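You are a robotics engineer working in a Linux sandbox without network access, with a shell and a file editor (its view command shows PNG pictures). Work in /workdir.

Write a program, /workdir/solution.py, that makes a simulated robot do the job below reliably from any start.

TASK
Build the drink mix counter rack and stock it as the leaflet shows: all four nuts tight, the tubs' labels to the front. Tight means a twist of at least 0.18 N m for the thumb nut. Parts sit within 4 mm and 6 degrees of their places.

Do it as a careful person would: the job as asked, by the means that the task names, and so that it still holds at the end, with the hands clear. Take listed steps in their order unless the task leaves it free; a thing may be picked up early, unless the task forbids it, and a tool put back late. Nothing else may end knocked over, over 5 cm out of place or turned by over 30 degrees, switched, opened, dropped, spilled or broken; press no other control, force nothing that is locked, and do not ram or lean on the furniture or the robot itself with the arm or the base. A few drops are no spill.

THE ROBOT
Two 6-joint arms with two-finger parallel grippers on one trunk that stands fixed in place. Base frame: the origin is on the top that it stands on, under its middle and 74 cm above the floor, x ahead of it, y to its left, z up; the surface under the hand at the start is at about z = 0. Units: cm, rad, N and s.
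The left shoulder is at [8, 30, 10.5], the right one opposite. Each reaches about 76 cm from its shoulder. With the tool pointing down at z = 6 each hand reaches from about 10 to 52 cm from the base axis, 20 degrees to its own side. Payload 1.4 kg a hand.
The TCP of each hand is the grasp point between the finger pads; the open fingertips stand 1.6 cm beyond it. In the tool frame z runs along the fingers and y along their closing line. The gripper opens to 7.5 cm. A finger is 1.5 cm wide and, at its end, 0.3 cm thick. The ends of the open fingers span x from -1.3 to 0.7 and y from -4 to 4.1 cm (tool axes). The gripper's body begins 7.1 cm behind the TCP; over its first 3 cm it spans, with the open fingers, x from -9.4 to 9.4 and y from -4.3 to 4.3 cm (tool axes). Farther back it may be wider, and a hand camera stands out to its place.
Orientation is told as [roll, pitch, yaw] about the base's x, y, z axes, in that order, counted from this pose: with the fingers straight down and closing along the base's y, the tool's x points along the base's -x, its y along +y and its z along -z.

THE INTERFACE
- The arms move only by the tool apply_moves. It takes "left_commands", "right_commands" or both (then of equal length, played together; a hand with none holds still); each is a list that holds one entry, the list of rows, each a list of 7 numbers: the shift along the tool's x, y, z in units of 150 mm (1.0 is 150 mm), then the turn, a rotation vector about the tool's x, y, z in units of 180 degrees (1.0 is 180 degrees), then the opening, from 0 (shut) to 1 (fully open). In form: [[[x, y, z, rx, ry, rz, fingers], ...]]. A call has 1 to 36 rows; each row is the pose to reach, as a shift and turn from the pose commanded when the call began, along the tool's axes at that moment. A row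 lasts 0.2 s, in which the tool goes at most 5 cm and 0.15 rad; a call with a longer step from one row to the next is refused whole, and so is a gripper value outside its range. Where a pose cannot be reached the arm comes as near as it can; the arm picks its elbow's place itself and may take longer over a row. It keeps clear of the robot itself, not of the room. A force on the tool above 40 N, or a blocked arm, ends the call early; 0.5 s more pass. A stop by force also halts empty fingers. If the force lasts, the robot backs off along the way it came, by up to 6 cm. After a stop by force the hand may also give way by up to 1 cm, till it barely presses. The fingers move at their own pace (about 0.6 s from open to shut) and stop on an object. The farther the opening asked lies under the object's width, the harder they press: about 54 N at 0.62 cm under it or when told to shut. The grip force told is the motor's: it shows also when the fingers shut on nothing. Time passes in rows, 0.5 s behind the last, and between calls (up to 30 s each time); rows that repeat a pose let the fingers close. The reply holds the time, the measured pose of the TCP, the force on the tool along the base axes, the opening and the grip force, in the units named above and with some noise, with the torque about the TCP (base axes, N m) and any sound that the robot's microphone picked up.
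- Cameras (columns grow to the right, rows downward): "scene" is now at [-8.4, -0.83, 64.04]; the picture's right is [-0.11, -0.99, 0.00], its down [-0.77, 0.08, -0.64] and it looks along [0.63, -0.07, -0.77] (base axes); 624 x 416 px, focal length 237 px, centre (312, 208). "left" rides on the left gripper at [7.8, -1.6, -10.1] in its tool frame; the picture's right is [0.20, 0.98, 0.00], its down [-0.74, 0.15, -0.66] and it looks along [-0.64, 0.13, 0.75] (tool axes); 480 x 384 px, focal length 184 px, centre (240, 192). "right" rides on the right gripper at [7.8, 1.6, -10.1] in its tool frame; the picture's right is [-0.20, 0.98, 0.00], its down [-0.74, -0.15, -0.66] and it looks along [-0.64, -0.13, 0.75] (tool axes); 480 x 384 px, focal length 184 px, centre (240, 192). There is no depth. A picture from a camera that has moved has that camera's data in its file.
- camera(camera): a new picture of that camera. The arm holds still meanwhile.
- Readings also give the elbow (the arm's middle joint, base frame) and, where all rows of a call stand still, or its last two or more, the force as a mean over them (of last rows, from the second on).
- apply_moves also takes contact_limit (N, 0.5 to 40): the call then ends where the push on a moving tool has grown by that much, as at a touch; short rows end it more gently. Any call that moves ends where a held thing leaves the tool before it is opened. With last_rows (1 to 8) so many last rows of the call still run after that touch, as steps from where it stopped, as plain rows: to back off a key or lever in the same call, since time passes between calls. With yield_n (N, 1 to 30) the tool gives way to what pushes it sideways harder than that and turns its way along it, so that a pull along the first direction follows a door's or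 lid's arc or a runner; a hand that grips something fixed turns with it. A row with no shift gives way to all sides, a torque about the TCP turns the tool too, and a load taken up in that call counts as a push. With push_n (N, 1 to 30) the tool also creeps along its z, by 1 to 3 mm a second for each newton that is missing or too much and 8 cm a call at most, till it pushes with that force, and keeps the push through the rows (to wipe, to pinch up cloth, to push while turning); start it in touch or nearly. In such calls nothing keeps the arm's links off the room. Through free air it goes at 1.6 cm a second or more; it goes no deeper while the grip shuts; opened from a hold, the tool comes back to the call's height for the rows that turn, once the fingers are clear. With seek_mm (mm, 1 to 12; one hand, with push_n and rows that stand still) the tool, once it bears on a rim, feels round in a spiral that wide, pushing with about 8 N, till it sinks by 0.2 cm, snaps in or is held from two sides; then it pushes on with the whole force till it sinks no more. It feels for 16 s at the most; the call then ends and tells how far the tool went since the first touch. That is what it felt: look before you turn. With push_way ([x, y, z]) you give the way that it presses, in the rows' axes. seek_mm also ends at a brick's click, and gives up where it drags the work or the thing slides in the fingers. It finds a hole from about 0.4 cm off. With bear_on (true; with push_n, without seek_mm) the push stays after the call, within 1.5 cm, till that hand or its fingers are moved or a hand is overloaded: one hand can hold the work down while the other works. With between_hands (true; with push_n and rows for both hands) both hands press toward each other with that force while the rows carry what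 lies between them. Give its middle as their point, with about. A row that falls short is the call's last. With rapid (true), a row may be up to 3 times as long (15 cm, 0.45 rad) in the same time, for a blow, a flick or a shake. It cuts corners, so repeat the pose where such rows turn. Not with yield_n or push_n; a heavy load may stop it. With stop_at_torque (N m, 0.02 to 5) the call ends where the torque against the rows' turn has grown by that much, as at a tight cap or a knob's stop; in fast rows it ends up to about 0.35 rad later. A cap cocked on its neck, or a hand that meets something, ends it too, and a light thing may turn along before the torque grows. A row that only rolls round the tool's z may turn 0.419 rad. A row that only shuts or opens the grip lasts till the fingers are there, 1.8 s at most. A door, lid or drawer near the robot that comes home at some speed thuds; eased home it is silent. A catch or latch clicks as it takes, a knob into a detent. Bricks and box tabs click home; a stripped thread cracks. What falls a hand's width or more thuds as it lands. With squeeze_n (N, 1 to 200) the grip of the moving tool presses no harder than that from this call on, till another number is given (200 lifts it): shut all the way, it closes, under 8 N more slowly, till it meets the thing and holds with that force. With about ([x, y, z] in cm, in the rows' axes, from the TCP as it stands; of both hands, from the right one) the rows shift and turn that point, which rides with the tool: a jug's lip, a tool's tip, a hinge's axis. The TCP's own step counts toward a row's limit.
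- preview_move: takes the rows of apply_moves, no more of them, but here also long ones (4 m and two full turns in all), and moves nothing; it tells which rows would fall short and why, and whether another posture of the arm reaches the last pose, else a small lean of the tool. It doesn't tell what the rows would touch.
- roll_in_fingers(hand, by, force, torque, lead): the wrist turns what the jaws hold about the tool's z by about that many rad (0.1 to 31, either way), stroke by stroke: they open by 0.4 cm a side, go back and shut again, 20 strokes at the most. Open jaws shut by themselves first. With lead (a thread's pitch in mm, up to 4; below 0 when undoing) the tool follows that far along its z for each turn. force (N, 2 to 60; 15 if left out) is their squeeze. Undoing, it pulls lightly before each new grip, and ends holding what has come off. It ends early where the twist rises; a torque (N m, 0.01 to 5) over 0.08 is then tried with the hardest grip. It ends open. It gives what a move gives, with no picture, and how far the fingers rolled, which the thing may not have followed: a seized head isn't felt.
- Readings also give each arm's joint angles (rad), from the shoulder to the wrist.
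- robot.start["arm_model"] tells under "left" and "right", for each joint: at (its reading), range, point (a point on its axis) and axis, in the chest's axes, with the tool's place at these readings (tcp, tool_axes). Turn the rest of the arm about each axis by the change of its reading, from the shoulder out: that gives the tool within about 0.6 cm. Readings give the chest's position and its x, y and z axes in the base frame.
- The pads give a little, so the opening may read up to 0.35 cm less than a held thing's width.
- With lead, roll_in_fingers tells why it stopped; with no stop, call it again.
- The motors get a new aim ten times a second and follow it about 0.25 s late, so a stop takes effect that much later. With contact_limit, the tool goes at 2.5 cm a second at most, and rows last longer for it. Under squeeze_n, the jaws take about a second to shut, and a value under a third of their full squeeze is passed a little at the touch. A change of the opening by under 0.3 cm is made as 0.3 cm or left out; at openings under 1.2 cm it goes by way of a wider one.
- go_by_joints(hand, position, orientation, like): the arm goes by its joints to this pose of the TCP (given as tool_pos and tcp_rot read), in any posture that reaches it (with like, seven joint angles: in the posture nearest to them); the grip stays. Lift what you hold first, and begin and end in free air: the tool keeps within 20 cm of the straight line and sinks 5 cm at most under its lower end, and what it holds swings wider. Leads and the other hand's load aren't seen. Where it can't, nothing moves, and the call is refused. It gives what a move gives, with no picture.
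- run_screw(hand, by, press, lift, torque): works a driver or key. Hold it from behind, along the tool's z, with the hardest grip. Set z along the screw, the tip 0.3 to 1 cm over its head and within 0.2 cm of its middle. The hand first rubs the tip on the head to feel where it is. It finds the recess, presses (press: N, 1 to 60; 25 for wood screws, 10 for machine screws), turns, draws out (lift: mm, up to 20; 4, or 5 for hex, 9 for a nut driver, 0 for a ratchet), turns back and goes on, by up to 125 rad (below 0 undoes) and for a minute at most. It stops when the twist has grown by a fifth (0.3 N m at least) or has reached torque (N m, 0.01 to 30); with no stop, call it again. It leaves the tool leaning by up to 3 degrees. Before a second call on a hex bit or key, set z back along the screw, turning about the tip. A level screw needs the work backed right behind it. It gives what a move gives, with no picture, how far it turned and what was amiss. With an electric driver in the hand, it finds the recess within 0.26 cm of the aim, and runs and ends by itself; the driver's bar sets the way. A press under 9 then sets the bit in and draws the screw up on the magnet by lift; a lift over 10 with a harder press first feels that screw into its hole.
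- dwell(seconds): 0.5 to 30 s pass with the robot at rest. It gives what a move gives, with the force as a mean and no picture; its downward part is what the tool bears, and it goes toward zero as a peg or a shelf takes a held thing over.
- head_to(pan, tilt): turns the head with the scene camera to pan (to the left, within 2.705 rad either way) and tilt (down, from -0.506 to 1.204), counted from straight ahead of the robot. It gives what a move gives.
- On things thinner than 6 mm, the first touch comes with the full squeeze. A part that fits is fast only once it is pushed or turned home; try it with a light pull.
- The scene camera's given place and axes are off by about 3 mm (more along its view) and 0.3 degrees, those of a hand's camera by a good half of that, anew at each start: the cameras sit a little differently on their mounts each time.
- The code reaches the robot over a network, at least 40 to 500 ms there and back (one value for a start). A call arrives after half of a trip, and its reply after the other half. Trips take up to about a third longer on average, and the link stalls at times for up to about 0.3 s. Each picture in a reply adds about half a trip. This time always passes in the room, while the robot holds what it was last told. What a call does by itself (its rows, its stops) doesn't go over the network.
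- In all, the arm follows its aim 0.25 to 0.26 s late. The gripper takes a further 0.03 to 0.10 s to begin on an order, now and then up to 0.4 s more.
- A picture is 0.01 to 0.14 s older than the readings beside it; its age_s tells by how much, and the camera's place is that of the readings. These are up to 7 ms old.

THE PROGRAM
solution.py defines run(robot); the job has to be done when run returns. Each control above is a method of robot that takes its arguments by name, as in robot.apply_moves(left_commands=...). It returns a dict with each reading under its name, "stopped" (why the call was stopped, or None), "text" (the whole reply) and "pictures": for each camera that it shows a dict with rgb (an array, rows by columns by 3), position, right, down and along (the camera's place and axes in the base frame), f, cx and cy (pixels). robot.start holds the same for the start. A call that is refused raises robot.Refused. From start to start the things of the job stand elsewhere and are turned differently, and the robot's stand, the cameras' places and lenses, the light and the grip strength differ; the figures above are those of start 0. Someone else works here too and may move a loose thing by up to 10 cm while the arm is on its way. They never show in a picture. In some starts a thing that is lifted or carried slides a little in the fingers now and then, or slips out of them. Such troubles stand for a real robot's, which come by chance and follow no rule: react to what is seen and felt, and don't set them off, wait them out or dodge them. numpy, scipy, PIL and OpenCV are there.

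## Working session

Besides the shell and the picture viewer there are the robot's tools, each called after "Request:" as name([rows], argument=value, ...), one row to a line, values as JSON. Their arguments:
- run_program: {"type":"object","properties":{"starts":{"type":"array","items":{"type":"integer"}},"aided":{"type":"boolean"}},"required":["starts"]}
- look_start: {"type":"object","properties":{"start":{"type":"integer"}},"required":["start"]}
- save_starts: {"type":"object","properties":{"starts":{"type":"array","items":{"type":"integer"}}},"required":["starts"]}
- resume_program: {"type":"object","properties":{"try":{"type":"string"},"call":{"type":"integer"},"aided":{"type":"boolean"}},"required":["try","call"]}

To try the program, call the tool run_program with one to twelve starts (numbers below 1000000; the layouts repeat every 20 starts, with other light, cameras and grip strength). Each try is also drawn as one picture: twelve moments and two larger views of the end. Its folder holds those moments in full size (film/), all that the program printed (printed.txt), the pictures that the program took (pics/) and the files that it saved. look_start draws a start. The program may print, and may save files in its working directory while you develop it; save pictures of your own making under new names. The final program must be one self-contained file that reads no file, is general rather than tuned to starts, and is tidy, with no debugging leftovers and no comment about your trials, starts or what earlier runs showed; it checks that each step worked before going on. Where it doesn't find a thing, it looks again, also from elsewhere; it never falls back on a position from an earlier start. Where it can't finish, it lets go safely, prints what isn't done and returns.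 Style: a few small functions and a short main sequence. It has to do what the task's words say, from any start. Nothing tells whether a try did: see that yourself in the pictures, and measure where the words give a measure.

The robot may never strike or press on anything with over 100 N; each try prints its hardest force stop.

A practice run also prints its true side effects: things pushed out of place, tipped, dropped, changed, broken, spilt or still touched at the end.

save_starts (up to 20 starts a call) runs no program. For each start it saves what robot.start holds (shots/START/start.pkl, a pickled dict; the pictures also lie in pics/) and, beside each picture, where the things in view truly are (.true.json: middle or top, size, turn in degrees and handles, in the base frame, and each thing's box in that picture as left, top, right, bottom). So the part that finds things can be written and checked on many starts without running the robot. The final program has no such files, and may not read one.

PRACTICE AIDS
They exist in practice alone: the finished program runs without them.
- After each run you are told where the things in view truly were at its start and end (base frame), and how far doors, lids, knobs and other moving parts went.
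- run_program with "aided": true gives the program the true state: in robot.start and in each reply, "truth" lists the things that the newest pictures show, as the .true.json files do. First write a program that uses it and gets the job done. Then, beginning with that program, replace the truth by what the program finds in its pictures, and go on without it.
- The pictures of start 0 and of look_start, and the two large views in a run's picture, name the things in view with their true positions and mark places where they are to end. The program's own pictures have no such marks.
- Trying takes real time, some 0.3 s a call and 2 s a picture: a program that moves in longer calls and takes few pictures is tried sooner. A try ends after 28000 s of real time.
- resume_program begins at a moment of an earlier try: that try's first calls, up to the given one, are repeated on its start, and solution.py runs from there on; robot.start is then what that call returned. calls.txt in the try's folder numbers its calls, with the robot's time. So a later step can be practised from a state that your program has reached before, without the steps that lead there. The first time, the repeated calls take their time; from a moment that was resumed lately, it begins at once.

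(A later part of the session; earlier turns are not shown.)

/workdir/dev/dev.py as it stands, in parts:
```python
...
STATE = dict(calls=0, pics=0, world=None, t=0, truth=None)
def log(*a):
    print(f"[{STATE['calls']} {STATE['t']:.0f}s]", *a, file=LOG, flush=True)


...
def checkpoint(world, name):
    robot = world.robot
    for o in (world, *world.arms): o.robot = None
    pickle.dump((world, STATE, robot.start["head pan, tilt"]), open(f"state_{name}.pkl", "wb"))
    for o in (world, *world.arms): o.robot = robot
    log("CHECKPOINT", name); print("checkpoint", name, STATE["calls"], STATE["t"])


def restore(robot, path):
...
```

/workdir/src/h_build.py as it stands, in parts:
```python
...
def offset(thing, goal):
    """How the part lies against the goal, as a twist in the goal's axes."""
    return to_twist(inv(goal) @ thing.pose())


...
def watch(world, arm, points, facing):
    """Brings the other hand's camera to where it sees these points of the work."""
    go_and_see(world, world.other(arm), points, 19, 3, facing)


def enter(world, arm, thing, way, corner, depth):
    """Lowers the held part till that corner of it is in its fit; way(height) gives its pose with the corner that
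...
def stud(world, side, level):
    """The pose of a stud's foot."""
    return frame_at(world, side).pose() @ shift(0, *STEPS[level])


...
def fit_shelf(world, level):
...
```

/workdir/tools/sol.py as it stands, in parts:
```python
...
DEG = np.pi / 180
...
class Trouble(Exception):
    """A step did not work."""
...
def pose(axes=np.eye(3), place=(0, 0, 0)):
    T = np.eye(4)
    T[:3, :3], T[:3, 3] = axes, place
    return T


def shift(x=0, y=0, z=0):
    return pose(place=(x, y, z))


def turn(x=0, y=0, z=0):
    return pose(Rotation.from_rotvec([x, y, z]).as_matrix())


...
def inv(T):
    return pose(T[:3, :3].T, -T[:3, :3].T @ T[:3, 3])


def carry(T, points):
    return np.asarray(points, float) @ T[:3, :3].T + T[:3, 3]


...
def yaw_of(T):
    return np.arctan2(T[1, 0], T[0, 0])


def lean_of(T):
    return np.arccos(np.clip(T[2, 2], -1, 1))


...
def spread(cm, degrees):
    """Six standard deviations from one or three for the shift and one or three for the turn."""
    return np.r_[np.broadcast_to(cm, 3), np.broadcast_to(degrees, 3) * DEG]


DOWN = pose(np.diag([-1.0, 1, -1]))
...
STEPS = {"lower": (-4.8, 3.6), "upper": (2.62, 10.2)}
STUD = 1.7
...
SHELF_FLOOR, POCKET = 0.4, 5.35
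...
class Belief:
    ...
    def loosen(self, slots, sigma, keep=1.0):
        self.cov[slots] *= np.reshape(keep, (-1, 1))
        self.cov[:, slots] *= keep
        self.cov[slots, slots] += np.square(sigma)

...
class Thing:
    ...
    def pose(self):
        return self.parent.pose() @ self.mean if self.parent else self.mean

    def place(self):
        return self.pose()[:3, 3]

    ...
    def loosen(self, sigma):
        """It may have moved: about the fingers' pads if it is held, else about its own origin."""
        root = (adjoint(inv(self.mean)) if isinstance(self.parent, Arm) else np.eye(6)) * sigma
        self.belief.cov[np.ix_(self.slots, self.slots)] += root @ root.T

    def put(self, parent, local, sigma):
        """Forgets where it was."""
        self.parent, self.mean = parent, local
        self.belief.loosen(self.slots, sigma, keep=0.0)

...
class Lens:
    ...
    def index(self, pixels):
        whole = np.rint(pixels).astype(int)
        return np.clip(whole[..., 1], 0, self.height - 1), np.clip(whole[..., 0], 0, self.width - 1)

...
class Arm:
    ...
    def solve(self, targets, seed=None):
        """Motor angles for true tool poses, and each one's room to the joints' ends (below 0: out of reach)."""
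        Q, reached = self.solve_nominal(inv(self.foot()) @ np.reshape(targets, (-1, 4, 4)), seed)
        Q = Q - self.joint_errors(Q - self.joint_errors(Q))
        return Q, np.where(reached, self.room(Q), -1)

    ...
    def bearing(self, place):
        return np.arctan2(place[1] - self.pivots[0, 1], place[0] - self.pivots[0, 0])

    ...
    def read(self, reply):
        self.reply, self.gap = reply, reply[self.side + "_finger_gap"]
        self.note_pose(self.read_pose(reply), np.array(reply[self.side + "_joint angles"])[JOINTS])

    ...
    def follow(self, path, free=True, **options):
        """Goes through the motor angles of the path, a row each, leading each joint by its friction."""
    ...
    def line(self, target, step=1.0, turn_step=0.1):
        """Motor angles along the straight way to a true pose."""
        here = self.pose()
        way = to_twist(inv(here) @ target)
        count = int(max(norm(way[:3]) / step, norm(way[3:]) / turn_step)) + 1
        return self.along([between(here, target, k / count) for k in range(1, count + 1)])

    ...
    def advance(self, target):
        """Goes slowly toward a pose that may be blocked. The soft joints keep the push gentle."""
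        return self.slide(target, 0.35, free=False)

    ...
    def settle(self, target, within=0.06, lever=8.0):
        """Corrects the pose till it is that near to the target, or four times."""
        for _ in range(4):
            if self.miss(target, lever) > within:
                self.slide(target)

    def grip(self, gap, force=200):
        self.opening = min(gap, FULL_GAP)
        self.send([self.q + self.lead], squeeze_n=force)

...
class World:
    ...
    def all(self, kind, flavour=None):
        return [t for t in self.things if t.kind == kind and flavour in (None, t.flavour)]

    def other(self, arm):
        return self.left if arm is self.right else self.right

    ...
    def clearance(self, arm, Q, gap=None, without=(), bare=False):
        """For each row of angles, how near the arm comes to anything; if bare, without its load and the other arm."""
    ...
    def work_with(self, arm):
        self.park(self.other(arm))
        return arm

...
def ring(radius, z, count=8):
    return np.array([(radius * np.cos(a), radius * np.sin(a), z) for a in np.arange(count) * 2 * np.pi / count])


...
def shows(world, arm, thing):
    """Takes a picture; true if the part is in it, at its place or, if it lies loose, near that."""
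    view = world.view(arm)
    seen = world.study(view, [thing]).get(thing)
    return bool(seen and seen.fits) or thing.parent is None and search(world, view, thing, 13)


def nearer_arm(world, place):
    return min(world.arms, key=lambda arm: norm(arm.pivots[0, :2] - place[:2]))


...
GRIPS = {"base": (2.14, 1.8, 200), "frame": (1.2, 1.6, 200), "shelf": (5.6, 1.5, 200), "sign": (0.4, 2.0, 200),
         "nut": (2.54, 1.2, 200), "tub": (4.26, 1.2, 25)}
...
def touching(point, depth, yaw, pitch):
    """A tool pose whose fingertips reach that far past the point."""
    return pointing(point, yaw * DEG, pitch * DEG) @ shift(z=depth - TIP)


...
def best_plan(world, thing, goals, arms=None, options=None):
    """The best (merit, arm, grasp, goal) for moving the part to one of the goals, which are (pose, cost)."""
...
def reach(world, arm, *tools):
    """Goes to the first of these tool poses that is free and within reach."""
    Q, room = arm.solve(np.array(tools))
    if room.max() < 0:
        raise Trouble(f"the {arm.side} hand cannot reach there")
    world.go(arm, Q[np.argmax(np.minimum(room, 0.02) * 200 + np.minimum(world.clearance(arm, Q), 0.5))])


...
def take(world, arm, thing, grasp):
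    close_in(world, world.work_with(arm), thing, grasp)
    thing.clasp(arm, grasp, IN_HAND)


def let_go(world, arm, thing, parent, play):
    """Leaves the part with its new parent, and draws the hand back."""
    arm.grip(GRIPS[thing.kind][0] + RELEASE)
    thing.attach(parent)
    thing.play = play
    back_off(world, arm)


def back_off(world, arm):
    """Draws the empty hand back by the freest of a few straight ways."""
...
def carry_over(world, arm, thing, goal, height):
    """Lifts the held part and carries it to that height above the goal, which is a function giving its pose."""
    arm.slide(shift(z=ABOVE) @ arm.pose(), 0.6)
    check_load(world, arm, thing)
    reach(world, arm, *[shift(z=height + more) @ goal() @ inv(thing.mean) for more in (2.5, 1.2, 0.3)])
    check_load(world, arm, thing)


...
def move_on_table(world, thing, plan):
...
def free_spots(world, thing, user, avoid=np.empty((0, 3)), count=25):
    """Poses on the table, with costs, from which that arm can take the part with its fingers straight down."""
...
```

```bash
cd /workdir && cat src/f_handle.py src/g_steps.py
```

```text
# ---------------------------------------------------------------- looking

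def viewpoints(world, arm, point, distance, margin, count=500):
    """Free motor angles from which the hand's camera has that point in the open half of its picture, and its places."""
    T = np.array([pointing((0, 0, 0), arm.bearing(point) + yaw, pitch, roll) for yaw, pitch, roll
                  in RANDOM.uniform((-80, -5, -20), (80, 85, 20), (count, 3)) * DEG])
    rays = arm.lens.rays(RANDOM.uniform((170, 70), (310, 140), (count, 2)))
    rays *= distance * RANDOM.uniform(0.85, 1.2, (count, 1)) / norm(rays, axis=1, keepdims=True)
    T[:, :3, 3] = point - (T[:, :3, :3] @ carry(arm.true_mount(), rays)[..., None])[..., 0]
    Q, room = arm.solve(T)
    good = room > 0.08
    if good.any():
        good[good] = world.clearance(arm, Q[good]) > margin
    return Q[good], (T[good] @ arm.true_mount())[:, :3, 3]


def go_and_see(world, arm, points, distance=20, margin=2.5, facing=None):
    """Takes the hand's camera to where these points show, if possible from the side that `facing` points to."""
    middle, other = points.mean(0), world.other(arm)
    for farther in (1, 1.4, 1.9):
        Q, eyes = viewpoints(world, arm, middle, distance * farther, margin)
        if len(Q):
            break
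    else:
        raise Trouble(f"the {arm.side} hand finds no place to look from")
    Q, eyes, balls = Q[:60], eyes[:60], other.balls(other.q, other.gap)[0]
    merit = np.array([1 - hidden(eye, points, world.solids(), balls).mean() for eye in eyes])
    if facing is None:
        merit -= 0.05 * norm(Q - arm.q, axis=1)
    else:
        merit += 0.5 * (eyes - middle) @ facing / norm(eyes - middle, axis=1)
    world.go(arm, Q[merit.argmax()], min(margin, 4))


def top_of(thing):
    return carry(thing.pose(), thing.shape.points[:: 1 + len(thing.shape.points) // 40] + [0, 0, 0.1])


def shows(world, arm, thing):
    """Takes a picture; true if the part is in it, at its place or, if it lies loose, near that."""
    view = world.view(arm)
    seen = world.study(view, [thing]).get(thing)
    return bool(seen and seen.fits) or thing.parent is None and search(world, view, thing, 13)


def nearer_arm(world, place):
    return min(world.arms, key=lambda arm: norm(arm.pivots[0, :2] - place[:2]))


def sweep(world, things):
    """Searches the table for these parts with the hands' cameras. Returns those not found."""
    for x, y in itertools.product((16, 42), (20, 38, 0, -20, -40)):
        if things and world.right_end < y < world.left_end:
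            arm = world.work_with(nearer_arm(world, np.array([x, y])))
            go_and_see(world, arm, grid((x - 5, x + 5), (y - 5, y + 5), [1]), 30)
            view = world.view(arm)
            world.study(view)
            things = [thing for thing in things if not search(world, view, thing)]
    return things


def find_again(world, thing):
    """Looks for a part that is not where it was: near by, then from the head, then everywhere."""
    thing.attach(None)
    thing.missing, last = True, thing.place() * [1, 1, 0]
    arm = world.work_with(nearer_arm(world, last))
    go_and_see(world, arm, last + ring(6, 1.5), 30)
    view = world.view(arm)
    world.study(view)
    if not search(world, view, thing, 16):
        world.park(arm)
        if survey(world, [thing]) and sweep(world, [thing]):
            raise Trouble(f"a {thing} is not to be found")


def calibrate(world, arm):
    """Looks at the parts from several sides, till the arm's model agrees with the pictures."""
    world.work_with(arm)
    targets = sorted((t for t in world.things if not t.parent and not t.lost),
                     key=lambda t: norm(t.place()[:2] - arm.pivots[0, :2]))
    base, good = world.all("base")[0], 0
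    for k, target in enumerate([base, base, *targets[:8:2], base, *targets[1:8:2], base]):
        distance, margin = (36, 7) if good < 1 else (27, 5) if good < 3 else (20, 3)
        go_and_see(world, arm, top_of(target), distance, margin, np.array([0, arm.sign * (-1) ** k * 0.6, 0]))
        view = world.view(arm)
        seen = world.study(view)
        good += sum(s.count for s in seen.values() if s.fits) > 150
        if base in seen and seen[base].fits and Colours(world, view).front_shows(base) < -0.15:
            base.put(None, base.pose() @ turn(z=np.pi), ON_TABLE)
            world.study(view)
        if good >= 7:
            return
    if good < 4:
        raise Trouble(f"the {arm.side} hand's camera does not make out the parts")


# ---------------------------------------------------------------- taking and setting down

# For each kind: its width between the fingers, how much wider they open, and the squeeze.
GRIPS = {"base": (2.14, 1.8, 200), "frame": (1.2, 1.6, 200), "shelf": (5.6, 1.5, 200), "sign": (0.4, 2.0, 200),
         "nut": (2.54, 1.2, 200), "tub": (4.26, 1.2, 25)}
BACK, ABOVE = 6.0, 2.5
IN_HAND = spread((0.2, 0.08, 0.2), (1.2, 3, 1.2))


def touching(point, depth, yaw, pitch):
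    """A tool pose whose fingertips reach that far past the point."""
    return pointing(point, yaw * DEG, pitch * DEG) @ shift(z=depth - TIP)


def grasps(kind):
    """Tool poses in the part's frame, each with a cost."""
    around, pairs = range(0, 360, 15), itertools.product
    if kind == "base":
        return [(touching((x, y, 2.05), 0.7, yaw, pitch), pitch / 60)
                for x, y, yaw, pitch in pairs((-SPAN, SPAN), (-6.5, 0, 7), (-90, 90), (0, 15, 30))]
    if kind == "frame":
        return [(touching((0, 0.2, 9.4), 1.4, 90, pitch), abs(pitch - 30) / 60) for pitch in range(10, 55, 5)]
    if kind == "shelf":
        return [(touching((side * 3, 0, 1.1), 0.8, 90 + side * 90, pitch), pitch / 60)
                for side, pitch in pairs((-1, 1), range(0, 40, 5))]
    if kind == "sign":
        return [(touching((side * x, 0, 6.2), 1.2, 90 + side * 90, pitch), x / 20 + pitch / 100)
                for side, x, pitch in pairs((-1, 1), (2, 4, 6), range(20, 55, 5))]
    if kind == "nut":
        return [(touching((0, 0, 1.1), 0.75, yaw, pitch), pitch / 40) for yaw, pitch in pairs(around, (0, 15, 30, 40))]
    return [(touching((0, 0, 5.4), 1.2, yaw, pitch), pitch / 100) for yaw, pitch in pairs(around, range(0, 55, 10))]


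def ease(world, arm, thing, tools, spare=None):
    """How well the arm gets to each of these tool poses to take or leave the part: 0 to 2, or -inf."""
    width, wider, _ = GRIPS[thing.kind]
    tools = np.reshape(tools, (-1, 4, 4))
    Q, room = arm.solve(np.stack([tools, shift(z=ABOVE) @ tools, tools @ shift(z=-ABOVE)], 1))
    Q, room, clear = Q.reshape(-1, 3, 6), room.reshape(-1, 3).min(1), np.full(len(tools), -1.0)
    if (room > 0.01).any():
        clear[room > 0.01] = world.clearance(arm, Q[room > 0.01].reshape(-1, 6), width + (spare or wider), [thing],
                                             bare=True).reshape(-1, 3).min(1)
    return np.where(clear > 0, np.minimum(room / 0.25, 1) + np.minimum(clear, 1), -np.inf)


def best_plan(world, thing, goals, arms=None, options=None):
    """The best (merit, arm, grasp, goal) for moving the part to one of the goals, which are (pose, cost)."""
    holds, costs = map(np.array, zip(*(options or grasps(thing.kind))))
    poses, goal_costs = map(np.array, zip(*goals))
    plans = [(-np.inf, None, None, None)]
    for arm in arms or world.arms:
        taking = ease(world, arm, thing, thing.pose() @ holds) - costs
        chosen = [k for k in np.argsort(-taking)[:max(8, 1500 // len(poses))] if taking[k] > -np.inf]
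        if chosen:
            leaving = ease(world, arm, thing, poses @ holds[chosen, None], RELEASE).reshape(len(chosen), -1)
            merits = taking[chosen, None] + leaving - goal_costs
            k, goal = np.unravel_index(merits.argmax(), merits.shape)
            plans.append((merits[k, goal], arm, holds[chosen[k]], poses[goal]))
    return max(plans, key=lambda plan: plan[0])


RELEASE = 0.7


def reach(world, arm, *tools):
    """Goes to the first of these tool poses that is free and within reach."""
    Q, room = arm.solve(np.array(tools))
    if room.max() < 0:
        raise Trouble(f"the {arm.side} hand cannot reach there")
    world.go(arm, Q[np.argmax(np.minimum(room, 0.02) * 200 + np.minimum(world.clearance(arm, Q), 0.5))])


def holds_it(arm, thing):
    return -0.45 < arm.gap - GRIPS[thing.kind][0] < 0.3


def close_in(world, arm, thing, grasp):
    """Grips the part, after looking whether it is still there."""
    width, wider, squeeze = GRIPS[thing.kind]
    arm.grip(width + wider)
    planned = thing.pose() @ grasp
    reach(world, arm, *[planned @ shift(z=-back) for back in (BACK, 4, ABOVE)])
    if not shows(world, arm, thing):
        find_again(world, thing)
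        raise Trouble(f"a {thing} was not at its place")
    if norm((thing.pose() @ grasp - planned)[:3] * [10, 10, 10, 1]) > 2.5:
        raise Trouble(f"a {thing} has been moved")
    arm.slide(thing.pose() @ grasp @ shift(z=-ABOVE))
    if not shows(world, arm, thing) or arm.miss(thing.pose() @ grasp @ shift(z=-ABOVE)) > 1.2:
        raise Trouble(f"a {thing} has been moved")
    arm.settle(thing.pose() @ grasp @ shift(z=-ABOVE + 0.3), 0.15)
    arm.advance(thing.pose() @ grasp)
    if arm.miss(thing.pose() @ grasp) > 0.6:
        raise Trouble(f"the fingers do not get round a {thing}")
    arm.settle(thing.pose() @ grasp, 0.12)
    arm.grip(0, squeeze)
    if not holds_it(arm, thing):
        raise Trouble(f"the fingers missed a {thing}")


def take(world, arm, thing, grasp):
    close_in(world, world.work_with(arm), thing, grasp)
    thing.clasp(arm, grasp, IN_HAND)


def let_go(world, arm, thing, parent, play):
    """Leaves the part with its new parent, and draws the hand back."""
    arm.grip(GRIPS[thing.kind][0] + RELEASE)
    thing.attach(parent)
    thing.play = play
    back_off(world, arm)


def back_off(world, arm):
    """Draws the empty hand back by the freest of a few straight ways."""
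    here = arm.pose()
    ends = [end for way in (4.5, 3) for end in (here @ shift(z=-way), shift(z=way) @ here,
                                                shift(z=way / 2) @ here @ shift(z=-way / 2) @ turn(y=-0.12))]
    Q, room = arm.solve([between(here, end, part) for end in ends for part in (0.3, 0.6, 1)], arm.q)
    merits = np.minimum(world.clearance(arm, Q), [0.2, 0.5, 1] * len(ends)) + 10 * np.minimum(room, 0)
    arm.slide(ends[np.argmax(merits.reshape(-1, 3).sum(1) - 0.01 * np.arange(len(ends)))], 0.8)


def check_load(world, arm, thing):
    """Looks how the part lies in the fingers, in which it may have slid."""
    if not holds_it(arm, thing):
        raise Trouble(f"a {thing} slipped out of the fingers")
    thing.loosen(thing.play * 0.3)
    other = world.other(arm)
    seen = [world.look(eye, thing).get(thing) for eye in ([arm] if other.is_parked() else [other, arm])]
    return any(s and s.fits for s in seen)


def carry_over(world, arm, thing, goal, height):
    """Lifts the held part and carries it to that height above the goal, which is a function giving its pose."""
    arm.slide(shift(z=ABOVE) @ arm.pose(), 0.6)
    check_load(world, arm, thing)
    reach(world, arm, *[shift(z=height + more) @ goal() @ inv(thing.mean) for more in (2.5, 1.2, 0.3)])
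    check_load(world, arm, thing)


def lay(thing):
    """Tells the filter that the part lies flat on the table."""
    thing.loosen(spread(0.1, 1))
    thing.pin(planar(*thing.place()[:2], yaw_of(thing.pose())), spread((99, 99, 0.03), (0.1, 0.1, 999)))


def move_on_table(world, thing, plan):
    merit, arm, grasp, goal = plan
    if merit == -np.inf:
        raise Trouble(f"neither hand can move a {thing}")
    take(world, arm, thing, grasp)
    carry_over(world, arm, thing, lambda: goal, 0.5)
    arm.slide(shift(z=0.8) @ goal @ inv(thing.mean))
    arm.advance(shift(z=-0.1) @ goal @ inv(thing.mean))
    let_go(world, arm, thing, None, ON_TABLE)
    lay(thing)
    if not shows(world, arm, thing):
        find_again(world, thing)


def free_spots(world, thing, user, avoid=np.empty((0, 3)), count=25):
    """Poses on the table, with costs, from which that arm can take the part with its fingers straight down."""
    places = grid(np.arange(8, 44, 2.0), np.arange(world.right_end + 4, world.left_end - 4, 2.0), [0])
    distance = norm(places[:, :2] - user.pivots[0, :2], axis=1)
    places = places[(distance > 16) & (distance < 39)]
    yaws = [yaw_of(thing.pose())] if thing.shape.round else yaw_of(thing.pose()) + np.arange(-90, 91, 30) * DEG
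    poses = np.array([planar(x, y, yaw) for x, y, _ in places for yaw in yaws])
    points = thing.shape.points[::3] @ poses[:, :3, :3].transpose(0, 2, 1) + poses[:, None, :3, 3]
    room = world.gaps(np.pad(points, ((0, 0), (0, 0), (0, 1))), [thing])
    if len(avoid):
        room = np.minimum(room, KDTree(avoid[:, :2]).query(points[..., :2])[0].min(1) - 1)
    costs = (5 - room) * 0.5 + norm(poses[:, :3, 3] - thing.place(), axis=1) / 40
    return [(poses[k], costs[k]) for k in np.argsort(costs)[:count * 3:3] if room[k] > 1.5]


# ---------------------------------------------------------------- the steps

def look_around(world):
    """Swings the arms aside, finds the parts and calibrates both arms by them."""
    for arm in world.arms:
        arm.slide(arm.ahead(arm.bearing(arm.pose()[:3, 3]), 24, 22, 32 * DEG), 3)
        arm.travel(arm.solve([arm.ahead(arm.sign * 80 * DEG, 24, 24, 36 * DEG), arm.parked()])[0], 3.8)
    missing = survey(world, expect_parts(world))
    base, holder = world.all("base")[0], world.all("holder")[0]
    if base.lost or holder.lost:
        raise Trouble("the base or the frames are not to be found")
    if Colours(world, world.view(world.head)).front_shows(base) < 0:
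        base.put(None, base.pose() @ turn(z=np.pi), ON_TABLE)
    world.fence()
    for arm in world.arms:
        calibrate(world, arm)
    if missing and sweep(world, missing):
        raise Trouble("not all parts are to be found")


def stud_top(side, level):
    """In the base's frame."""
    y, z = STEPS[level]
    return np.array([side * SPAN, CHANNEL_Y + y, PLATE + z + STUD])


def nut_room(arm, places):
    """The room left in the arm's joints with a nut upright over these stud tops."""
    return arm.solve([pointing(place + [0, 0, 2.6], arm.bearing(place)) for place in places])[1]


def base_gaps(world, ways, without):
    """How near the base comes to anything at these (x, y, yaw)."""
    points = SHAPES["base"].middles[SHAPES["base"].middles[:, 2] < 1.2][::2]
    balls = np.array([carry(planar(*way), points) for way in ways])
    return world.gaps(np.pad(balls, ((0, 0), (0, 0), (0, 1))), without)


def choose_site(world, base):
    """Where the rack faces the robot, stands free, and has each stud and channel within a hand's reach."""
    sites = grid(np.arange(15, 28, 1.5), np.arange(-21, 22, 1.5), np.array([-100, -90, -80]) * DEG)
    poses, nuts, shelves = np.array([planar(*site) for site in sites]), world.all("nut"), world.all("shelf")
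    studs = np.concatenate([carry(T, [stud_top(side, level) for side in (-1, 1) for level in STEPS]) for T in poses])
    room = np.max([nut_room(arm, studs) for arm in world.arms], axis=0).reshape(-1, 4).min(1)
    for side in (-1, 1):
        tools = poses @ shift(side * SPAN, 0, 3) @ touching((0, 0, 10), 1.4, 90, 30)
        room = np.minimum(room, world.left.solve(tools)[1])
    fixed, loose = base_gaps(world, sites, [base, *nuts, *shelves]), base_gaps(world, sites, [base, *nuts])
    merit = (np.minimum(room / DEG, 6) + np.minimum(fixed, 3) + 2 * np.clip(loose, 0, 2)
             - 0.1 * abs(sites[:, 0] - 21) - 6 * abs(sites[:, 2] + np.pi / 2))
    merit[(room < 1.5 * DEG) | (fixed < 1)] = -np.inf
    if merit.max() == -np.inf:
        raise Trouble("there is no room to build the rack")
    return sites[merit.argmax()]


def base_way(world, base, site):
    """Poses along a free way for sliding the base; nuts, and if need be shelves and tubs, are to be cleared off it."""
    start, weights = np.r_[base.place()[:2], site[2] + wrap(yaw_of(base.pose()) - site[2])], np.array([1, 1, 14])
    nodes = np.linspace(start, site, 500) + RANDOM.normal(size=(500, 3)) * [4, 5, 0.25]
    for kinds, margin in itertools.product((["nut"], ["nut", "shelf"], ["nut", "shelf", "tub"]), (1.8, 1.0)):
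        without = [t for t in world.things if t.kind in kinds or t is base]
        if base_gaps(world, [site], without)[0] > 0.8:
            corners = find_way(start, site, nodes, weights, lambda ways: base_gaps(world, ways, without), margin)
            if corners is not None:
                return np.array([planar(*way) for a, b in zip(corners, corners[1:])
                                 for way in np.linspace(a, b, int(norm((b - a) * weights)) + 2)[1:]])
    raise Trouble("there is no free way for the base")


def clear_way(world, base, way):
    """Sets aside what lies in the base's way. Nuts go to the arm that will need them."""
    swept = np.concatenate([carry(T, base.shape.points) for T in [*way[::2], way[-1]]])
    near_site = KDTree(carry(way[-1], base.shape.points)[:, :2])

    def in_way(thing):
        points = carry(thing.pose(), thing.shape.points)[:, :2]
        beside_rack = thing.kind == "nut" and near_site.query(points)[0].min() < 2.5
        return beside_rack or KDTree(swept[:, :2]).query(points)[0].min() < (1.5 if thing.kind == "nut" else 0.8)

    loose = [t for t in world.things if t.kind in ("nut", "shelf", "tub") and not t.lost]
    for thing in sorted(filter(in_way, loose), key=lambda t: t.place()[1]):
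        ready = sum(nearer_arm(world, t.place()) is world.right and not in_way(t) for t in world.all("nut"))
        needed = sum(carry(way[-1], stud_top(side, level))[1] < 3 for side in (-1, 1) for level in STEPS)
        for user in world.arms[::-1] if thing.kind != "nut" or ready < needed else world.arms:
            spots = free_spots(world, thing, user, swept)
            plan = best_plan(world, thing, spots) if spots else [-np.inf] * 4
            if plan[0] > -np.inf:
                break
        move_on_table(world, thing, plan)


def sliding_grasps(world, arm, base, way):
    """For each grasp of a channel: its merit, the grasp, which of the way's poses it reaches, and the arm's balls."""
    gap = GRIPS["base"][0] + RELEASE
    for grasp, cost in grasps("base"):
        taking = ease(world, arm, base, base.pose() @ grasp)[0]
        if taking > -np.inf:
            Q, room = arm.solve(np.r_[[base.pose()], way] @ grasp)
            good = (room[1:] > 0.12) & (abs(np.diff(Q, axis=0)).max(1) < 0.4)
            good &= world.clearance(arm, Q[1:], gap, [base], bare=True) > 0.8
            yield taking - cost, grasp, good, arm.balls(Q[1:], gap)[:, ::2]


def plan_drag(world, base, way):
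    """A grasp for each hand, one on either channel, and how many of the way's poses they reach together."""
    best = (-np.inf, 0, None)
    for left, right in itertools.product(*[list(sliding_grasps(world, arm, base, way)) for arm in world.arms]):
        (x, y), good = left[1][:2, 3] + right[1][:2, 3], left[2] & right[2]
        merit = left[0] + right[0] - abs(y) / 6
        if abs(x) < 1 and merit + np.argmin(np.r_[good, False]) > best[0]:
            count = np.argmin(np.r_[good & (ball_gaps(left[3], right[3]) > 4), False])
            best = max(best, (merit + count, count, (left[1], right[1])), key=lambda option: option[0])
    if best[1] < min(3, len(way)):
        raise Trouble("the hands cannot slide the base on")
    return best[1:]


def pulling(tool, lag):
    """The command under which the soft arm keeps this tool pose while its tip is held back by that much."""
    at = shift(*tool[:3, 3])
    return shift(*lag) @ shift(z=0.2 * norm(lag)) @ at @ turn(*np.cross(lag, [0, 0, 1]) / 26) @ inv(at) @ tool


def drag(world, base, way):
    """Slides the heavy base with both hands, as far along the way as one grip allows."""
    count, holds = plan_drag(world, base, way)
    world.park(world.right)
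    for arm, grasp in zip(world.arms, holds):
        close_in(world, arm, base, grasp)
    holds, lags = inv(base.pose()) @ [arm.pose() for arm in world.arms], np.zeros((2, 3))
    for k, goal in enumerate([*way[1:count:2], *[way[count - 1]] * 4]):
        aims = {arm: arm.solve(pulling(goal @ hold, lag), arm.q)[0] for arm, hold, lag in zip(world.arms, holds, lags)}
        stopped = move(aims)
        places = np.array([arm.pose()[:3, 3] for arm in world.arms])
        misses = ((goal @ holds)[:, :3, 3] - places) * [1, 1, 0]
        held = all(holds_it(arm, base) for arm in world.arms)
        if stopped or not held or abs(misses).max() > 6 or 2 * k >= count and abs(misses).max() < 0.3:
            break
        across = (places[0] - places[1]) / norm(places[0] - places[1])
        lags += misses
        lags -= np.outer([0.5, -0.5], across) * ((lags[0] - lags[1]) @ across)
        lags /= max(1, norm(lags, axis=1).max() / 7)
    now, then = places[0] - places[1], holds[0, :3, 3] - holds[1, :3, 3]
    reached = planar(*places.mean(0)[:2], np.arctan2(now[1], now[0]) - np.arctan2(then[1], then[0]))
    move({arm: [arm.q] for arm in world.arms})
    base.put(None, reached @ shift(*-holds[:, :2, 3].mean(0)), ON_TABLE * 1.5)
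    for arm in world.arms:
        arm.grip(GRIPS["base"][0] + RELEASE)
    for arm in world.arms:
        back_off(world, arm)
    if not shows(world, world.right, base):
        find_again(world, base)


def set_base(world):
    base = world.all("base")[0]
    site = choose_site(world, base)
    for _ in range(8):
        if norm(base.place()[:2] - site[:2]) < 0.8 and abs(wrap(yaw_of(base.pose()) - site[2])) < 4 * DEG:
            base.placed = True
            return
        way = base_way(world, base, site)
        clear_way(world, base, way)
        drag(world, base, way)
    raise Trouble("the base does not get to its place")
```

```bash
cd /workdir && cat src/h_build.py dev/dev.py dev/x5.py dev/x2.py tools/build.sh tools/lg.sh tools/ld.py tools/mont.py
```

```text
# ---------------------------------------------------------------- fitting the parts

def offset(thing, goal):
    """How the part lies against the goal, as a twist in the goal's axes."""
    return to_twist(inv(goal) @ thing.pose())


def about(point, motion):
    return shift(*point) @ motion @ shift(*-np.array(point))


def watch(world, arm, points, facing):
    """Brings the other hand's camera to where it sees these points of the work."""
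    go_and_see(world, world.other(arm), points, 19, 3, facing)


def enter(world, arm, thing, way, corner, depth):
    """Lowers the held part till that corner of it is in its fit; way(height) gives its pose with the corner that
    high above the rim. Where it lands on the rim, it is lifted and aimed anew."""
    def tool(height):
        return way(height) @ inv(thing.mean)

    def miss():
        return carry(thing.pose(), corner) - carry(way(0), corner)

    for _ in range(8):
        arm.slide(tool(0.6))
        check_load(world, arm, thing)
        arm.settle(tool(0.35), 0.1)
        log("   hover", miss(), offset(thing, way(0)) / spread(1, 1))
        arm.advance(tool(-depth))
        check_load(world, arm, thing)
        log("   down ", miss(), offset(thing, way(0)) / spread(1, 1))
        if miss()[2] < -0.3:
            return
        arm.advance(way(0.5) @ inv(way(0)) @ arm.pose())
    raise Trouble(f"a {thing} does not go in")


IN_CHANNEL = spread((0.08, 0.1, 0.03), (0.15, 0.6, 0.4))


def fit_frame(world, side):
    base, local = world.all("base")[0], shift(side * SPAN, CHANNEL_Y, PLATE)
    frame = next(t for t in world.all("frame") if not t.placed)
    merit, arm, grasp, _ = best_plan(world, frame, [(base.pose() @ local, 0)])
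    if merit == -np.inf:
        raise Trouble("neither hand can set a frame")
    depth, corner = CHANNEL_TOP - PLATE, (0, 8.5, 0)

    def goal(y=0.0, z=0.0, tilt=0.0):
        return base.pose() @ local @ shift(0, y, z) @ about(corner, turn(x=-tilt * DEG))

    take(world, arm, frame, grasp)
    carry_over(world, arm, frame, lambda: goal(-0.8, depth, 4.5), 0)
    watch(world, arm, carry(goal(), grid([0], (-8, -4, 0, 4, 8), (2, 5))), -side * base.pose()[:3, 0])
    enter(world, arm, frame, lambda height: goal(-0.8, depth + height, 4.5), corner, 1.0)
    for y, z, tilt in ((0.6, 0.7, 4.5), (0.5, 0.2, 0), (0, -0.6, 0)):
        arm.advance(goal(y, z, tilt) @ inv(frame.mean))
        check_load(world, arm, frame)
        log("   step ", offset(frame, goal()) / spread(1, 1))
    let_go(world, arm, frame, base, IN_CHANNEL)
    frame.put(base, local, IN_CHANNEL)
    frame.placed = shows(world, world.other(arm), frame)
    log("   end  ", offset(frame, goal()) / spread(1, 1), frame.placed)


def frame_at(world, side):
    """The frame that stands on this side of the base."""
    return max((t for t in world.all("frame") if t.placed), key=lambda t: side * t.mean[0, 3])


def stud(world, side, level):
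    """The pose of a stud's foot."""
    return frame_at(world, side).pose() @ shift(0, *STEPS[level])


def across(left, right):
    """The level pose half way between two places, with its x toward the second."""
    return planar(*(left + right)[:2] / 2, np.arctan2(*(right - left)[1::-1]), (left + right)[2] / 2)


ON_STUDS = spread((0.08, 0.08, 0.03), (0.3, 0.15, 0.4))


def fit_shelf(world, level):
    def home():
        return across(*[stud(world, side, level)[:3, 3] for side in (-1, 1)])

    shelves = [t for t in world.all("shelf") if not t.placed]
    plans = [(best_plan(world, t, [(home() @ turn(z=a), 0) for a in (0, np.pi)]), t) for t in shelves]
    (merit, arm, grasp, goal), shelf = max(plans, key=lambda plan: plan[0][0])
    if merit == -np.inf:
        raise Trouble("neither hand can set a shelf")
    flip = turn(z=np.pi * (goal[:3, 0] @ home()[:3, 0] < 0))
    side = np.sign((flip @ grasp)[0, 3])
    log("   plan", merit, arm.side, side, lean_of(grasp @ DOWN) / DEG)

    def goal(first, second):
        """With the holes that high above the steps."""
        tilt = side * (second - first) / (2 * SPAN)
        return home() @ shift(z=(first + second) / 2) @ turn(y=tilt) @ flip

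    take(world, arm, shelf, grasp)
    carry_over(world, arm, shelf, lambda: goal(STUD, STUD + 1.2), 0)
    watch(world, arm, carry(home(), grid(-side * np.array([4, 8, 10.7, 12.5]), (-2.8, 0, 2.8), [STUD + 1])), -home()[:3, 1])
    holes = carry(flip, [(side * SPAN, 0, 0), (-side * SPAN, 0, 0)])
    for frame in world.all("frame"):
        frame.play = spread((0.08, 0.1, 0.03), (0.15, 1.5, 0.4))
    enter(world, arm, shelf, lambda height: goal(STUD + height, STUD + height + 1.2), holes[0], 0.8)
    enter(world, arm, shelf, lambda height: goal(STUD - 0.9, STUD + height), holes[1], 0.9)
    arm.advance(goal(-0.4, -0.4) @ inv(shelf.mean))
    check_load(world, arm, shelf)
    log("   in   ", offset(shelf, goal(0, 0)) / spread(1, 1))
    base = world.all("base")[0]
    let_go(world, arm, shelf, base, ON_STUDS)
    shelf.put(base, inv(base.pose()) @ goal(0, 0), ON_STUDS)
    shelf.placed = shows(world, world.other(arm), shelf)
    log("   end  ", offset(shelf, goal(0, 0)) / spread(1, 1), shelf.placed)


def free_turn(world, arm, foot, without):
    """The widest range of yaws in which the hand can work a nut on the stud with this foot."""
    yaws = arm.bearing(foot) + np.arange(-120, 121, 5) * DEG
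    good = np.ones(len(yaws), bool)
    for height in (SHELF_FLOOR, STUD + 0.7):
        Q, room = arm.solve([shift(*foot) @ shift(z=height) @ nut_grasp(yaw) for yaw in yaws])
        good &= (room > 0.02) & (world.clearance(arm, Q, GRIPS["nut"][0] + 0.9, without, bare=True) > 0.25)
    runs = np.flatnonzero(np.diff(np.r_[0, good, 0])).reshape(-1, 2)
    first, last = max(runs, key=lambda run: run[1] - run[0], default=(0, 1))
    return yaws[first], yaws[last - 1]


def nut_grasp(yaw):
    return touching((0, 0, 1.1), 0.6, yaw / DEG, 0)


# ================================================================ DEV
import time, pickle, os
KINDS = {"counter rack base": "base", "side frame": "frame", "header sign": "sign", "small shelf": "shelf",
         "thumb nut": "nut", "lemon drink mix tub": "tub", "orange drink mix tub": "tub", "frame holder": "holder"}
np.set_printoptions(precision=2, suppress=True, linewidth=170)


def truth_list(truth):
    out = []
    for e in truth:
        k = KINDS.get(e["name"])
        if k:
            c = np.array(e["centre"], float)
            T = planar(c[0], c[1], e["yaw"] * DEG, c[2] - e["size"][2] / 2)
            out.append((k, e["name"].split()[0] if k == "tub" else None, T, e))
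    return out


def overlay(view, seen, name, scale=2, gamma=0.7):
    im = cv2.resize((255 * (view.rgb[:, :, ::-1] / 255.) ** gamma).astype(np.uint8), None, fx=scale, fy=scale, interpolation=cv2.INTER_CUBIC)
    for t, s in seen.items():
        s.update()
        col = (0, 255, 0) if s.fits else (0, 0, 255)
        for p, d in zip(s.pixels, s.tangents):
            a, b = ((p + 0.5 + k * d * 0.6) * scale - 0.5 for k in (-1, 1))
            cv2.line(im, tuple(np.rint(a * 16).astype(int)), tuple(np.rint(b * 16).astype(int)), col, 1, cv2.LINE_AA, 4)
    cs, _ = cv2.findContours(np.uint8(~view.free), cv2.RETR_LIST, cv2.CHAIN_APPROX_SIMPLE)
    cv2.polylines(im, [c * scale for c in cs], True, (255, 0, 255), 1)
    cv2.imwrite(name, im)
    return im


import sys, types, traceback
_mod = sys.modules.setdefault("soldev", types.ModuleType("soldev"))
for _c in (World, Belief, Thing, Head, Arm, Lens, Shape):
    _c.__module__ = "soldev"; setattr(_mod, _c.__name__, _c)
LOG = open("dev.txt", "w") if os.path.basename(os.getcwd())[:1].isdigit() else open(os.devnull, "w")
STATE = dict(calls=0, pics=0, world=None, t=0, truth=None)


def log(*a):
    print(f"[{STATE['calls']} {STATE['t']:.0f}s]", *a, file=LOG, flush=True)


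class Spy:
    def __init__(self, robot):
        self._r, self.start, self.Refused = robot, robot.start, robot.Refused

    def __getattr__(self, name):
        if name.startswith("_"): raise AttributeError(name)
        def call(**k):
            r = getattr(self._r, name)(**k)
            STATE["calls"] += 1
            STATE["t"] = r.get("t", STATE["t"])
            if r.get("truth"): STATE["truth"] = r["truth"]
            side = "left" if "left_commands" in k or k.get("hand") == "left" else "right"
            opts = {a: b for a, b in k.items() if "commands" not in a}
            if "out of reach" in r.get("text", "") or r.get("stopped") or name == "roll_in_fingers" or "push_n" in k or "sound" in r.get("text", "").lower():
                log("  CALL", name, opts, r.get("stopped"), r.get(side + "_ft_force"), r.get(side + "_torque"), r.get(side + "_finger_gap"),
                    {a: b for a, b in r.items() if not a.startswith(("left", "right", "chest", "head", "truth", "text", "pictures", "stopped", "taken")) and a != "t"})
                if "out of reach" in r.get("text", "") or r.get("stopped") or name == "roll_in_fingers" or "seek_mm" in k:
                    log("  TEXT", " | ".join(l for l in r.get("text", "").split("\n") if not l.startswith(("left_", "right_", "chest", "head", "t:", "right joints", "left joints", "stops so")) or "reach" in l)[:700])
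            return r
        return call


def errors(world, things):
    """Estimate minus truth, against the base where there is one."""
    if not STATE["truth"]: return ""
    TL, out = truth_list(STATE["truth"]), []
    for t in things:
        c = [(norm(np.array(e["centre"]) - carry(t.pose(), (0, 0, e["size"][2] / 2))), i) for i, (k, fl, T, e) in enumerate(TL) if k == t.kind]
        if c:
            e = TL[min(c)[1]][3]
            d = carry(t.pose(), (0, 0, e["size"][2] / 2)) - e["centre"]
            out.append(f"{t.kind}{d} y{wrap(yaw_of(t.pose()) - e['yaw'] * DEG) / DEG:.0f} t{lean_of(t.pose()) / DEG:.1f}/{e.get('tilt')}")
    return " ".join(out)


_study = World.study
def study(self, view, wanted=()):
    c0 = view.owner.camera_pose()
    seen = _study(self, view, wanted)
    e = to_twist(inv(c0) @ view.owner.camera_pose())
    STATE["pics"] += 1
    overlay(view, seen, f"o{STATE['pics']:03d}.jpg")
    pickle.dump(dict(rgb=view.rgb, cam=view.owner.camera_pose(), f=view.focal, c=view.centre, free=view.free, truth=STATE["truth"],
                     things=[(t.kind, t.flavour, t.pose(), t.placed) for t in self.things]), open(f"r{STATE['pics']:03d}.pkl", "wb")) if STATE.get("rec") else 0
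    tot = sum(s.count for s in seen.values()) or 1
    log(f"  o{STATE['pics']} {view.owner.side} d{norm(e[:3]):.2f},{norm(e[3:]) / DEG:.2f} fit {sum(s.count for s in seen.values() if s.fits)}/{tot}",
        " ".join(f"{t.kind}:{seen[t].count}:{seen[t].quality:.2f}" for t in seen if t in wanted or not seen[t].fits and seen[t].count > 45),
        errors(self, [*wanted, *self.all("base")]) if wanted else "")
    return seen
World.study = study


MOVES = open("moves.txt", "w") if LOG.name == "dev.txt" else LOG
_move = move
def move(aims, **options):
    r = _move(aims, **options)
    for self, rows in aims.items():
        want = self.poses(rows[-1])[0]
        T, k = self.pose(), self.side
        print(f"[{STATE['calls']} {STATE['t']:.0f}s] {k[0]} n{len(rows)} at{T[:3, 3]} tilt{lean_of(T @ DOWN) / DEG:.1f} cmd-meas{want[:3, 3] - T[:3, 3]} dq{np.round((rows[-1] - self.q) / DEG, 1)} F{self.reply[k + '_ft_force']} T{self.reply[k + '_torque']} gap{self.gap}",
              *options.values(), "STOP" if r else "", file=MOVES, flush=True)
    return r


def traced(name):
    f = globals()[name]
    def g(*a, **k):
        log(name, *[x.side if isinstance(x, Arm) else f"{x}@{x.place()}" if isinstance(x, Thing) else x for x in a if isinstance(x, (Arm, Thing, str, int))])
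        try:
            r = f(*a, **k)
        except Trouble as e:
            log("  TROUBLE in", name, e); raise
        if isinstance(r, np.ndarray) and r.size < 7 or isinstance(r, (bool, float)): log("  ->", r)
        return r
    globals()[name] = g


def checkpoint(world, name):
    robot = world.robot
    for o in (world, *world.arms): o.robot = None
    pickle.dump((world, STATE, robot.start["head pan, tilt"]), open(f"state_{name}.pkl", "wb"))
    for o in (world, *world.arms): o.robot = robot
    log("CHECKPOINT", name); print("checkpoint", name, STATE["calls"], STATE["t"])


def restore(robot, path):
    world, state, pan = pickle.load(open(path, "rb"))
    STATE.update(state)
    spy = Spy(robot); spy.start = {**robot.start, "head pan, tilt": pan}
    for o in (world, *world.arms): o.robot = spy
    for t in world.things: t.shape = SHAPES[t.kind]
    world.fixtures[1:3] = [(ARM_PLATE, T) for _, T in world.fixtures[1:3]]
    if "t" in robot.start and "left_tool_pos" in robot.start:
        for a in world.arms:
            lead = a.lead; a.read(robot.start); a.lead = lead
    return world


for _n in "close_in let_go move_on_table find_again search drag choose_site calibrate sweep carry_over enter".split():
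    if _n in globals(): traced(_n)
def run(robot):
    w = restore(robot, '/workdir/runs/021_start100/state_frame-1.pkl')
    for f in w.all("frame"): f.loosen(f.play)
    try:
        for level in STEPS:
            fit_shelf(w, level)
        side, level, arm = 1, "upper", w.right
        low, high = free_turn(w, arm, stud(w, side, level)[:3, 3], [])
        options = [(nut_grasp(a * DEG), 0) for a in range(0, 360, 15)]
        nut = max(w.all("nut"), key=lambda t: ease(w, arm, t, t.pose() @ np.array([o[0] for o in options])).max() - t.place()[1] / 20)
        grasp = max(options, key=lambda o: ease(w, arm, nut, nut.pose() @ o[0])[0])[0]
        take(w, arm, nut, grasp)
        yaw = high - 0.15
        def way(h): return shift(*stud(w, side, level)[:3, 3]) @ shift(z=STUD + h) @ nut_grasp(yaw) @ inv(grasp)
        carry_over(w, arm, nut, lambda: way(0), 0)
        watch(w, arm, carry(way(0), ring(1.4, 0)), np.array([-0.5, 0.5, 0]))
        arm.slide(way(0.6) @ inv(nut.mean)); check_load(w, arm, nut)
        arm.settle(way(0.35) @ inv(nut.mean), 0.1); log("hover", offset(nut, way(0)) / spread(1, 1))
        arm.advance(way(-0.8) @ inv(nut.mean)); check_load(w, arm, nut); log("down", offset(nut, way(0)) / spread(1, 1))
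        def state(r):
            arm.read(r); arm.lead = np.zeros(6)
            T = arm.pose()
            log("tool", T[:3, 3] - way(0)[:3, 3], "yaw", (yaw_of(T @ DOWN) - yaw) / DEG, "gap", arm.gap)
            w.robot.camera(camera="left"); log([(e["centre"], e["yaw"], e["tilt"]) for e in STATE["truth"] if "nut" in e["name"] and e["centre"][2] > 3])
        state(w.robot.apply_moves(right_commands=[[[0] * 7]], push_n=5, seek_mm=3))
        for by in (1.0, 1.0, 2.0, 6.3, 12.6, 31, 31):
            state(w.robot.roll_in_fingers(hand="right", by=by, lead=1.0, torque=0.25))
    except Exception:
        traceback.print_exc(file=sys.stdout, limit=-3); checkpoint(w, 'fail')
def run(robot):
    w = World(Spy(robot))
    try:
        look_around(w); checkpoint(w, 'look')
        set_base(w); checkpoint(w, 'base')
    except Exception:
        traceback.print_exc(file=sys.stdout); checkpoint(w, 'fail')
#!/bin/bash
# build.sh [dev files...] -> solution.py
cd /workdir
cat src/[a-z]_*.py "$@" > solution.py
cp solution.py tools/sol.py
#!/bin/bash
# lg.sh run [grep -v pattern]
cut -c1-400 /workdir/runs/$1*/dev.txt | sed 's/base\[.*//; s/array//g; s/, */ /g; s/  */ /g' | grep -v "${2:-ZZZ}" | cut -c1-${W:-200}
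import sys,pickle,time,glob
exec(open('/workdir/tools/sol.py').read())
def load(path):
    class R: start={};Refused=Exception
    return restore(R,path)
import sys,cv2,numpy as np
# usage: mont.py out cols scale files...
out,cols,sc=sys.argv[1],int(sys.argv[2]),float(sys.argv[3])
ims=[]
for f in sys.argv[4:]:
    crop=None
    if ':' in f: f,c=f.split(':');crop=[int(v) for v in c.split(',')]
    im=cv2.imread(f)
    if crop: im=im[crop[1]:crop[3],crop[0]:crop[2]]
    im=cv2.resize(im,None,fx=sc,fy=sc,interpolation=cv2.INTER_CUBIC if sc>1 else cv2.INTER_AREA)
    cv2.putText(im,'/'.join(f.split('/')[-3::2])[-32:],(3,12),0,0.4,(0,255,255),1)
    ims.append(im)
h=max(i.shape[0] for i in ims);w=max(i.shape[1] for i in ims)
rows=(len(ims)+cols-1)//cols
M=np.zeros((rows*h,cols*w,3),np.uint8)
for k,i in enumerate(ims): M[k//cols*h:k//cols*h+i.shape[0],k%cols*w:k%cols*w+i.shape[1]]=i
cv2.imwrite(out,M)
```

```bash
cd /workdir && python - <<'EOF'
s=open('src/h_build.py').read()
i=s.index('def free_turn(')
open('src/h_build.py','w').write(s[:i].rstrip()+"\n")
open('src/i_nuts.py','w').write('''

# ---------------------------------------------------------------- the nuts

ON_STUD = spread((0.05, 0.05, 0.2), (1, 1, 0.1))
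LOOSE_GAP = GRIPS["nut"][0] + 0.8


def turned(place, cost=0.0):
    """Goals for a round part at that place, in all turns."""
    return [(shift(*place) @ turn(z=yaw), cost) for yaw in np.arange(0, 360, 15) * DEG]


def hand_over(world, things, user):
    """Sets one of these round parts down where that arm can take it."""
    def plan(thing):
        spots = free_spots(world, thing, user, count=8)
        return best_plan(world, thing, [goal for T, cost in spots for goal in turned(T[:3, 3], cost)[::2]]), thing

    plan, thing = max(map(plan, things), key=lambda option: option[0][0])
    move_on_table(world, thing, plan)


def set_nut(world, side, level):
    """Puts a nut over the stud."""
    def top():
        return shift(*stud(world, side, level)[:3, 3]) @ shift(z=STUD)

    nuts, user = [t for t in world.all("nut") if not t.placed], nearer_arm(world, top()[:3, 3])
    for _ in range(3):
        plans = [(best_plan(world, t, turned(top()[:3, 3] - [0, 0, 0.8])), t) for t in nuts]
        (merit, arm, grasp, goal), nut = max(plans, key=lambda plan: plan[0][0])
        log("   plan", merit, arm and arm.side, arm and lean_of(grasp @ DOWN) / DEG)
        if merit > 0:
            break
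        hand_over(world, nuts, user)
    else:
        raise Trouble("neither hand can set a nut")

    def way(height):
        return top() @ shift(z=height) @ turn(z=yaw_of(goal))

    take(world, arm, nut, grasp)
    carry_over(world, arm, nut, lambda: way(0), 0)
    watch(world, arm, carry(top(), ring(1.4, 0.2)), -world.all("base")[0].pose()[:3, 1])
    enter(world, arm, nut, way, (0, 0, 0), 0.9)
    base = world.all("base")[0]
    let_go(world, arm, nut, base, ON_STUD)
    nut.put(base, inv(base.pose()) @ way(-0.75), ON_STUD)
    nut.placed = shows(world, world.other(arm), nut)
    log("   end  ", offset(nut, way(0)) / spread(1, 1), nut.placed)
    return nut


def nut_tool(foot, yaw, tips=0.65):
    """The tool round the stud with this foot, its tips that high above the shelf."""
    return touching(foot + [0, 0, SHELF_FLOOR + tips], 0, yaw / DEG, 0)


def free_turn(world, arm, nut, foot):
    """The widest range of yaws in which the hand can work the nut on the stud with this foot."""
    yaws = arm.bearing(foot) + np.arange(-120, 121, 5) * DEG
    good = np.ones(len(yaws), bool)
    for tips in (0.65, 2.2):
        Q, room = arm.solve([nut_tool(foot, yaw, tips) for yaw in yaws])
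        good &= (room > 0.02) & (world.clearance(arm, Q, LOOSE_GAP, [nut], bare=True) > 0.25)
    runs = np.flatnonzero(np.diff(np.r_[0, good, 0])).reshape(-1, 2)
    first, last = max(runs, key=lambda run: run[1] - run[0], default=(0, 1))
    return yaws[first], yaws[last - 1]
''')
open('dev/x5.py','w').write('''def nut_truth():
    return [(e["centre"], e["yaw"], e["tilt"]) for e in STATE["truth"] if "nut" in e["name"] and e["centre"][2] > 3]


def run(robot):
    w = restore(robot, '/workdir/runs/021_start100/state_frame-1.pkl')
    for f in w.all("frame"): f.loosen(f.play)
    try:
        for level in STEPS:
            fit_shelf(w, level)
        checkpoint(w, 'shelves')
        side, level = -1, "lower"
        nut = set_nut(w, side, level)
        checkpoint(w, 'nut')
        foot = lambda: stud(w, side, level)[:3, 3]
        arm = nearer_arm(w, foot())
        low, high = free_turn(w, arm, nut, foot())
        log("range", arm.side, low / DEG, high / DEG)
        w.work_with(arm)
        arm.grip(LOOSE_GAP)
        reach(w, arm, nut_tool(foot(), high, 3), nut_tool(foot(), high, 2.2))
        shows(w, arm, nut)
        arm.settle(nut_tool(foot(), high, 2.2), 0.12)
        arm.advance(nut_tool(foot(), high))
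        for k in range(36):
            arm.settle(nut_tool(foot(), high), 0.2)
            arm.grip(0, 15)
            g = arm.gap
            r = arm.follow(arm.line(nut_tool(foot(), low, 0.45), 1, 0.13), False, stop_at_torque=0.3)
            T = arm.pose()
            log("stroke", k, g, r, "off", T[:3, 3] - nut_tool(foot(), low)[:3, 3], "yaw", (yaw_of(T @ DOWN) - low) / DEG, arm.reply[arm.side + "_ft_force"], arm.reply[arm.side + "_torque"])
            arm.grip(LOOSE_GAP)
            arm.follow(arm.line(nut_tool(foot(), high), 1, 0.13))
            if k % 3 == 0 or k > 22:
                nut.loosen(ON_STUD)
                ok = shows(w, arm, nut)
                log("  height", nut.place()[2] - foot()[2] - SHELF_FLOOR, ok, nut_truth())
        for _ in range(2):
            r = w.robot.roll_in_fingers(hand=arm.side, by=0.6, lead=1.0, torque=0.3)
            arm.read(r); arm.lead = np.zeros(6)
            arm.follow(arm.line(nut_tool(foot(), high), 1, 0.13))
            shows(w, arm, nut); log(nut_truth())
        back_off(w, arm)
    except Exception:
        traceback.print_exc(file=sys.stdout, limit=-3); checkpoint(w, 'fail')
''')
EOF
sed -i 's/"close_in let_go move_on_table find_again search drag choose_site calibrate sweep carry_over enter"/"close_in let_go move_on_table find_again search drag choose_site calibrate sweep carry_over enter fit_frame fit_shelf set_nut tighten hand_over fit_sign stock recover"/' dev/dev.py
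tools/build.sh dev/dev.py dev/x5.py
```

```text
(no output)
```

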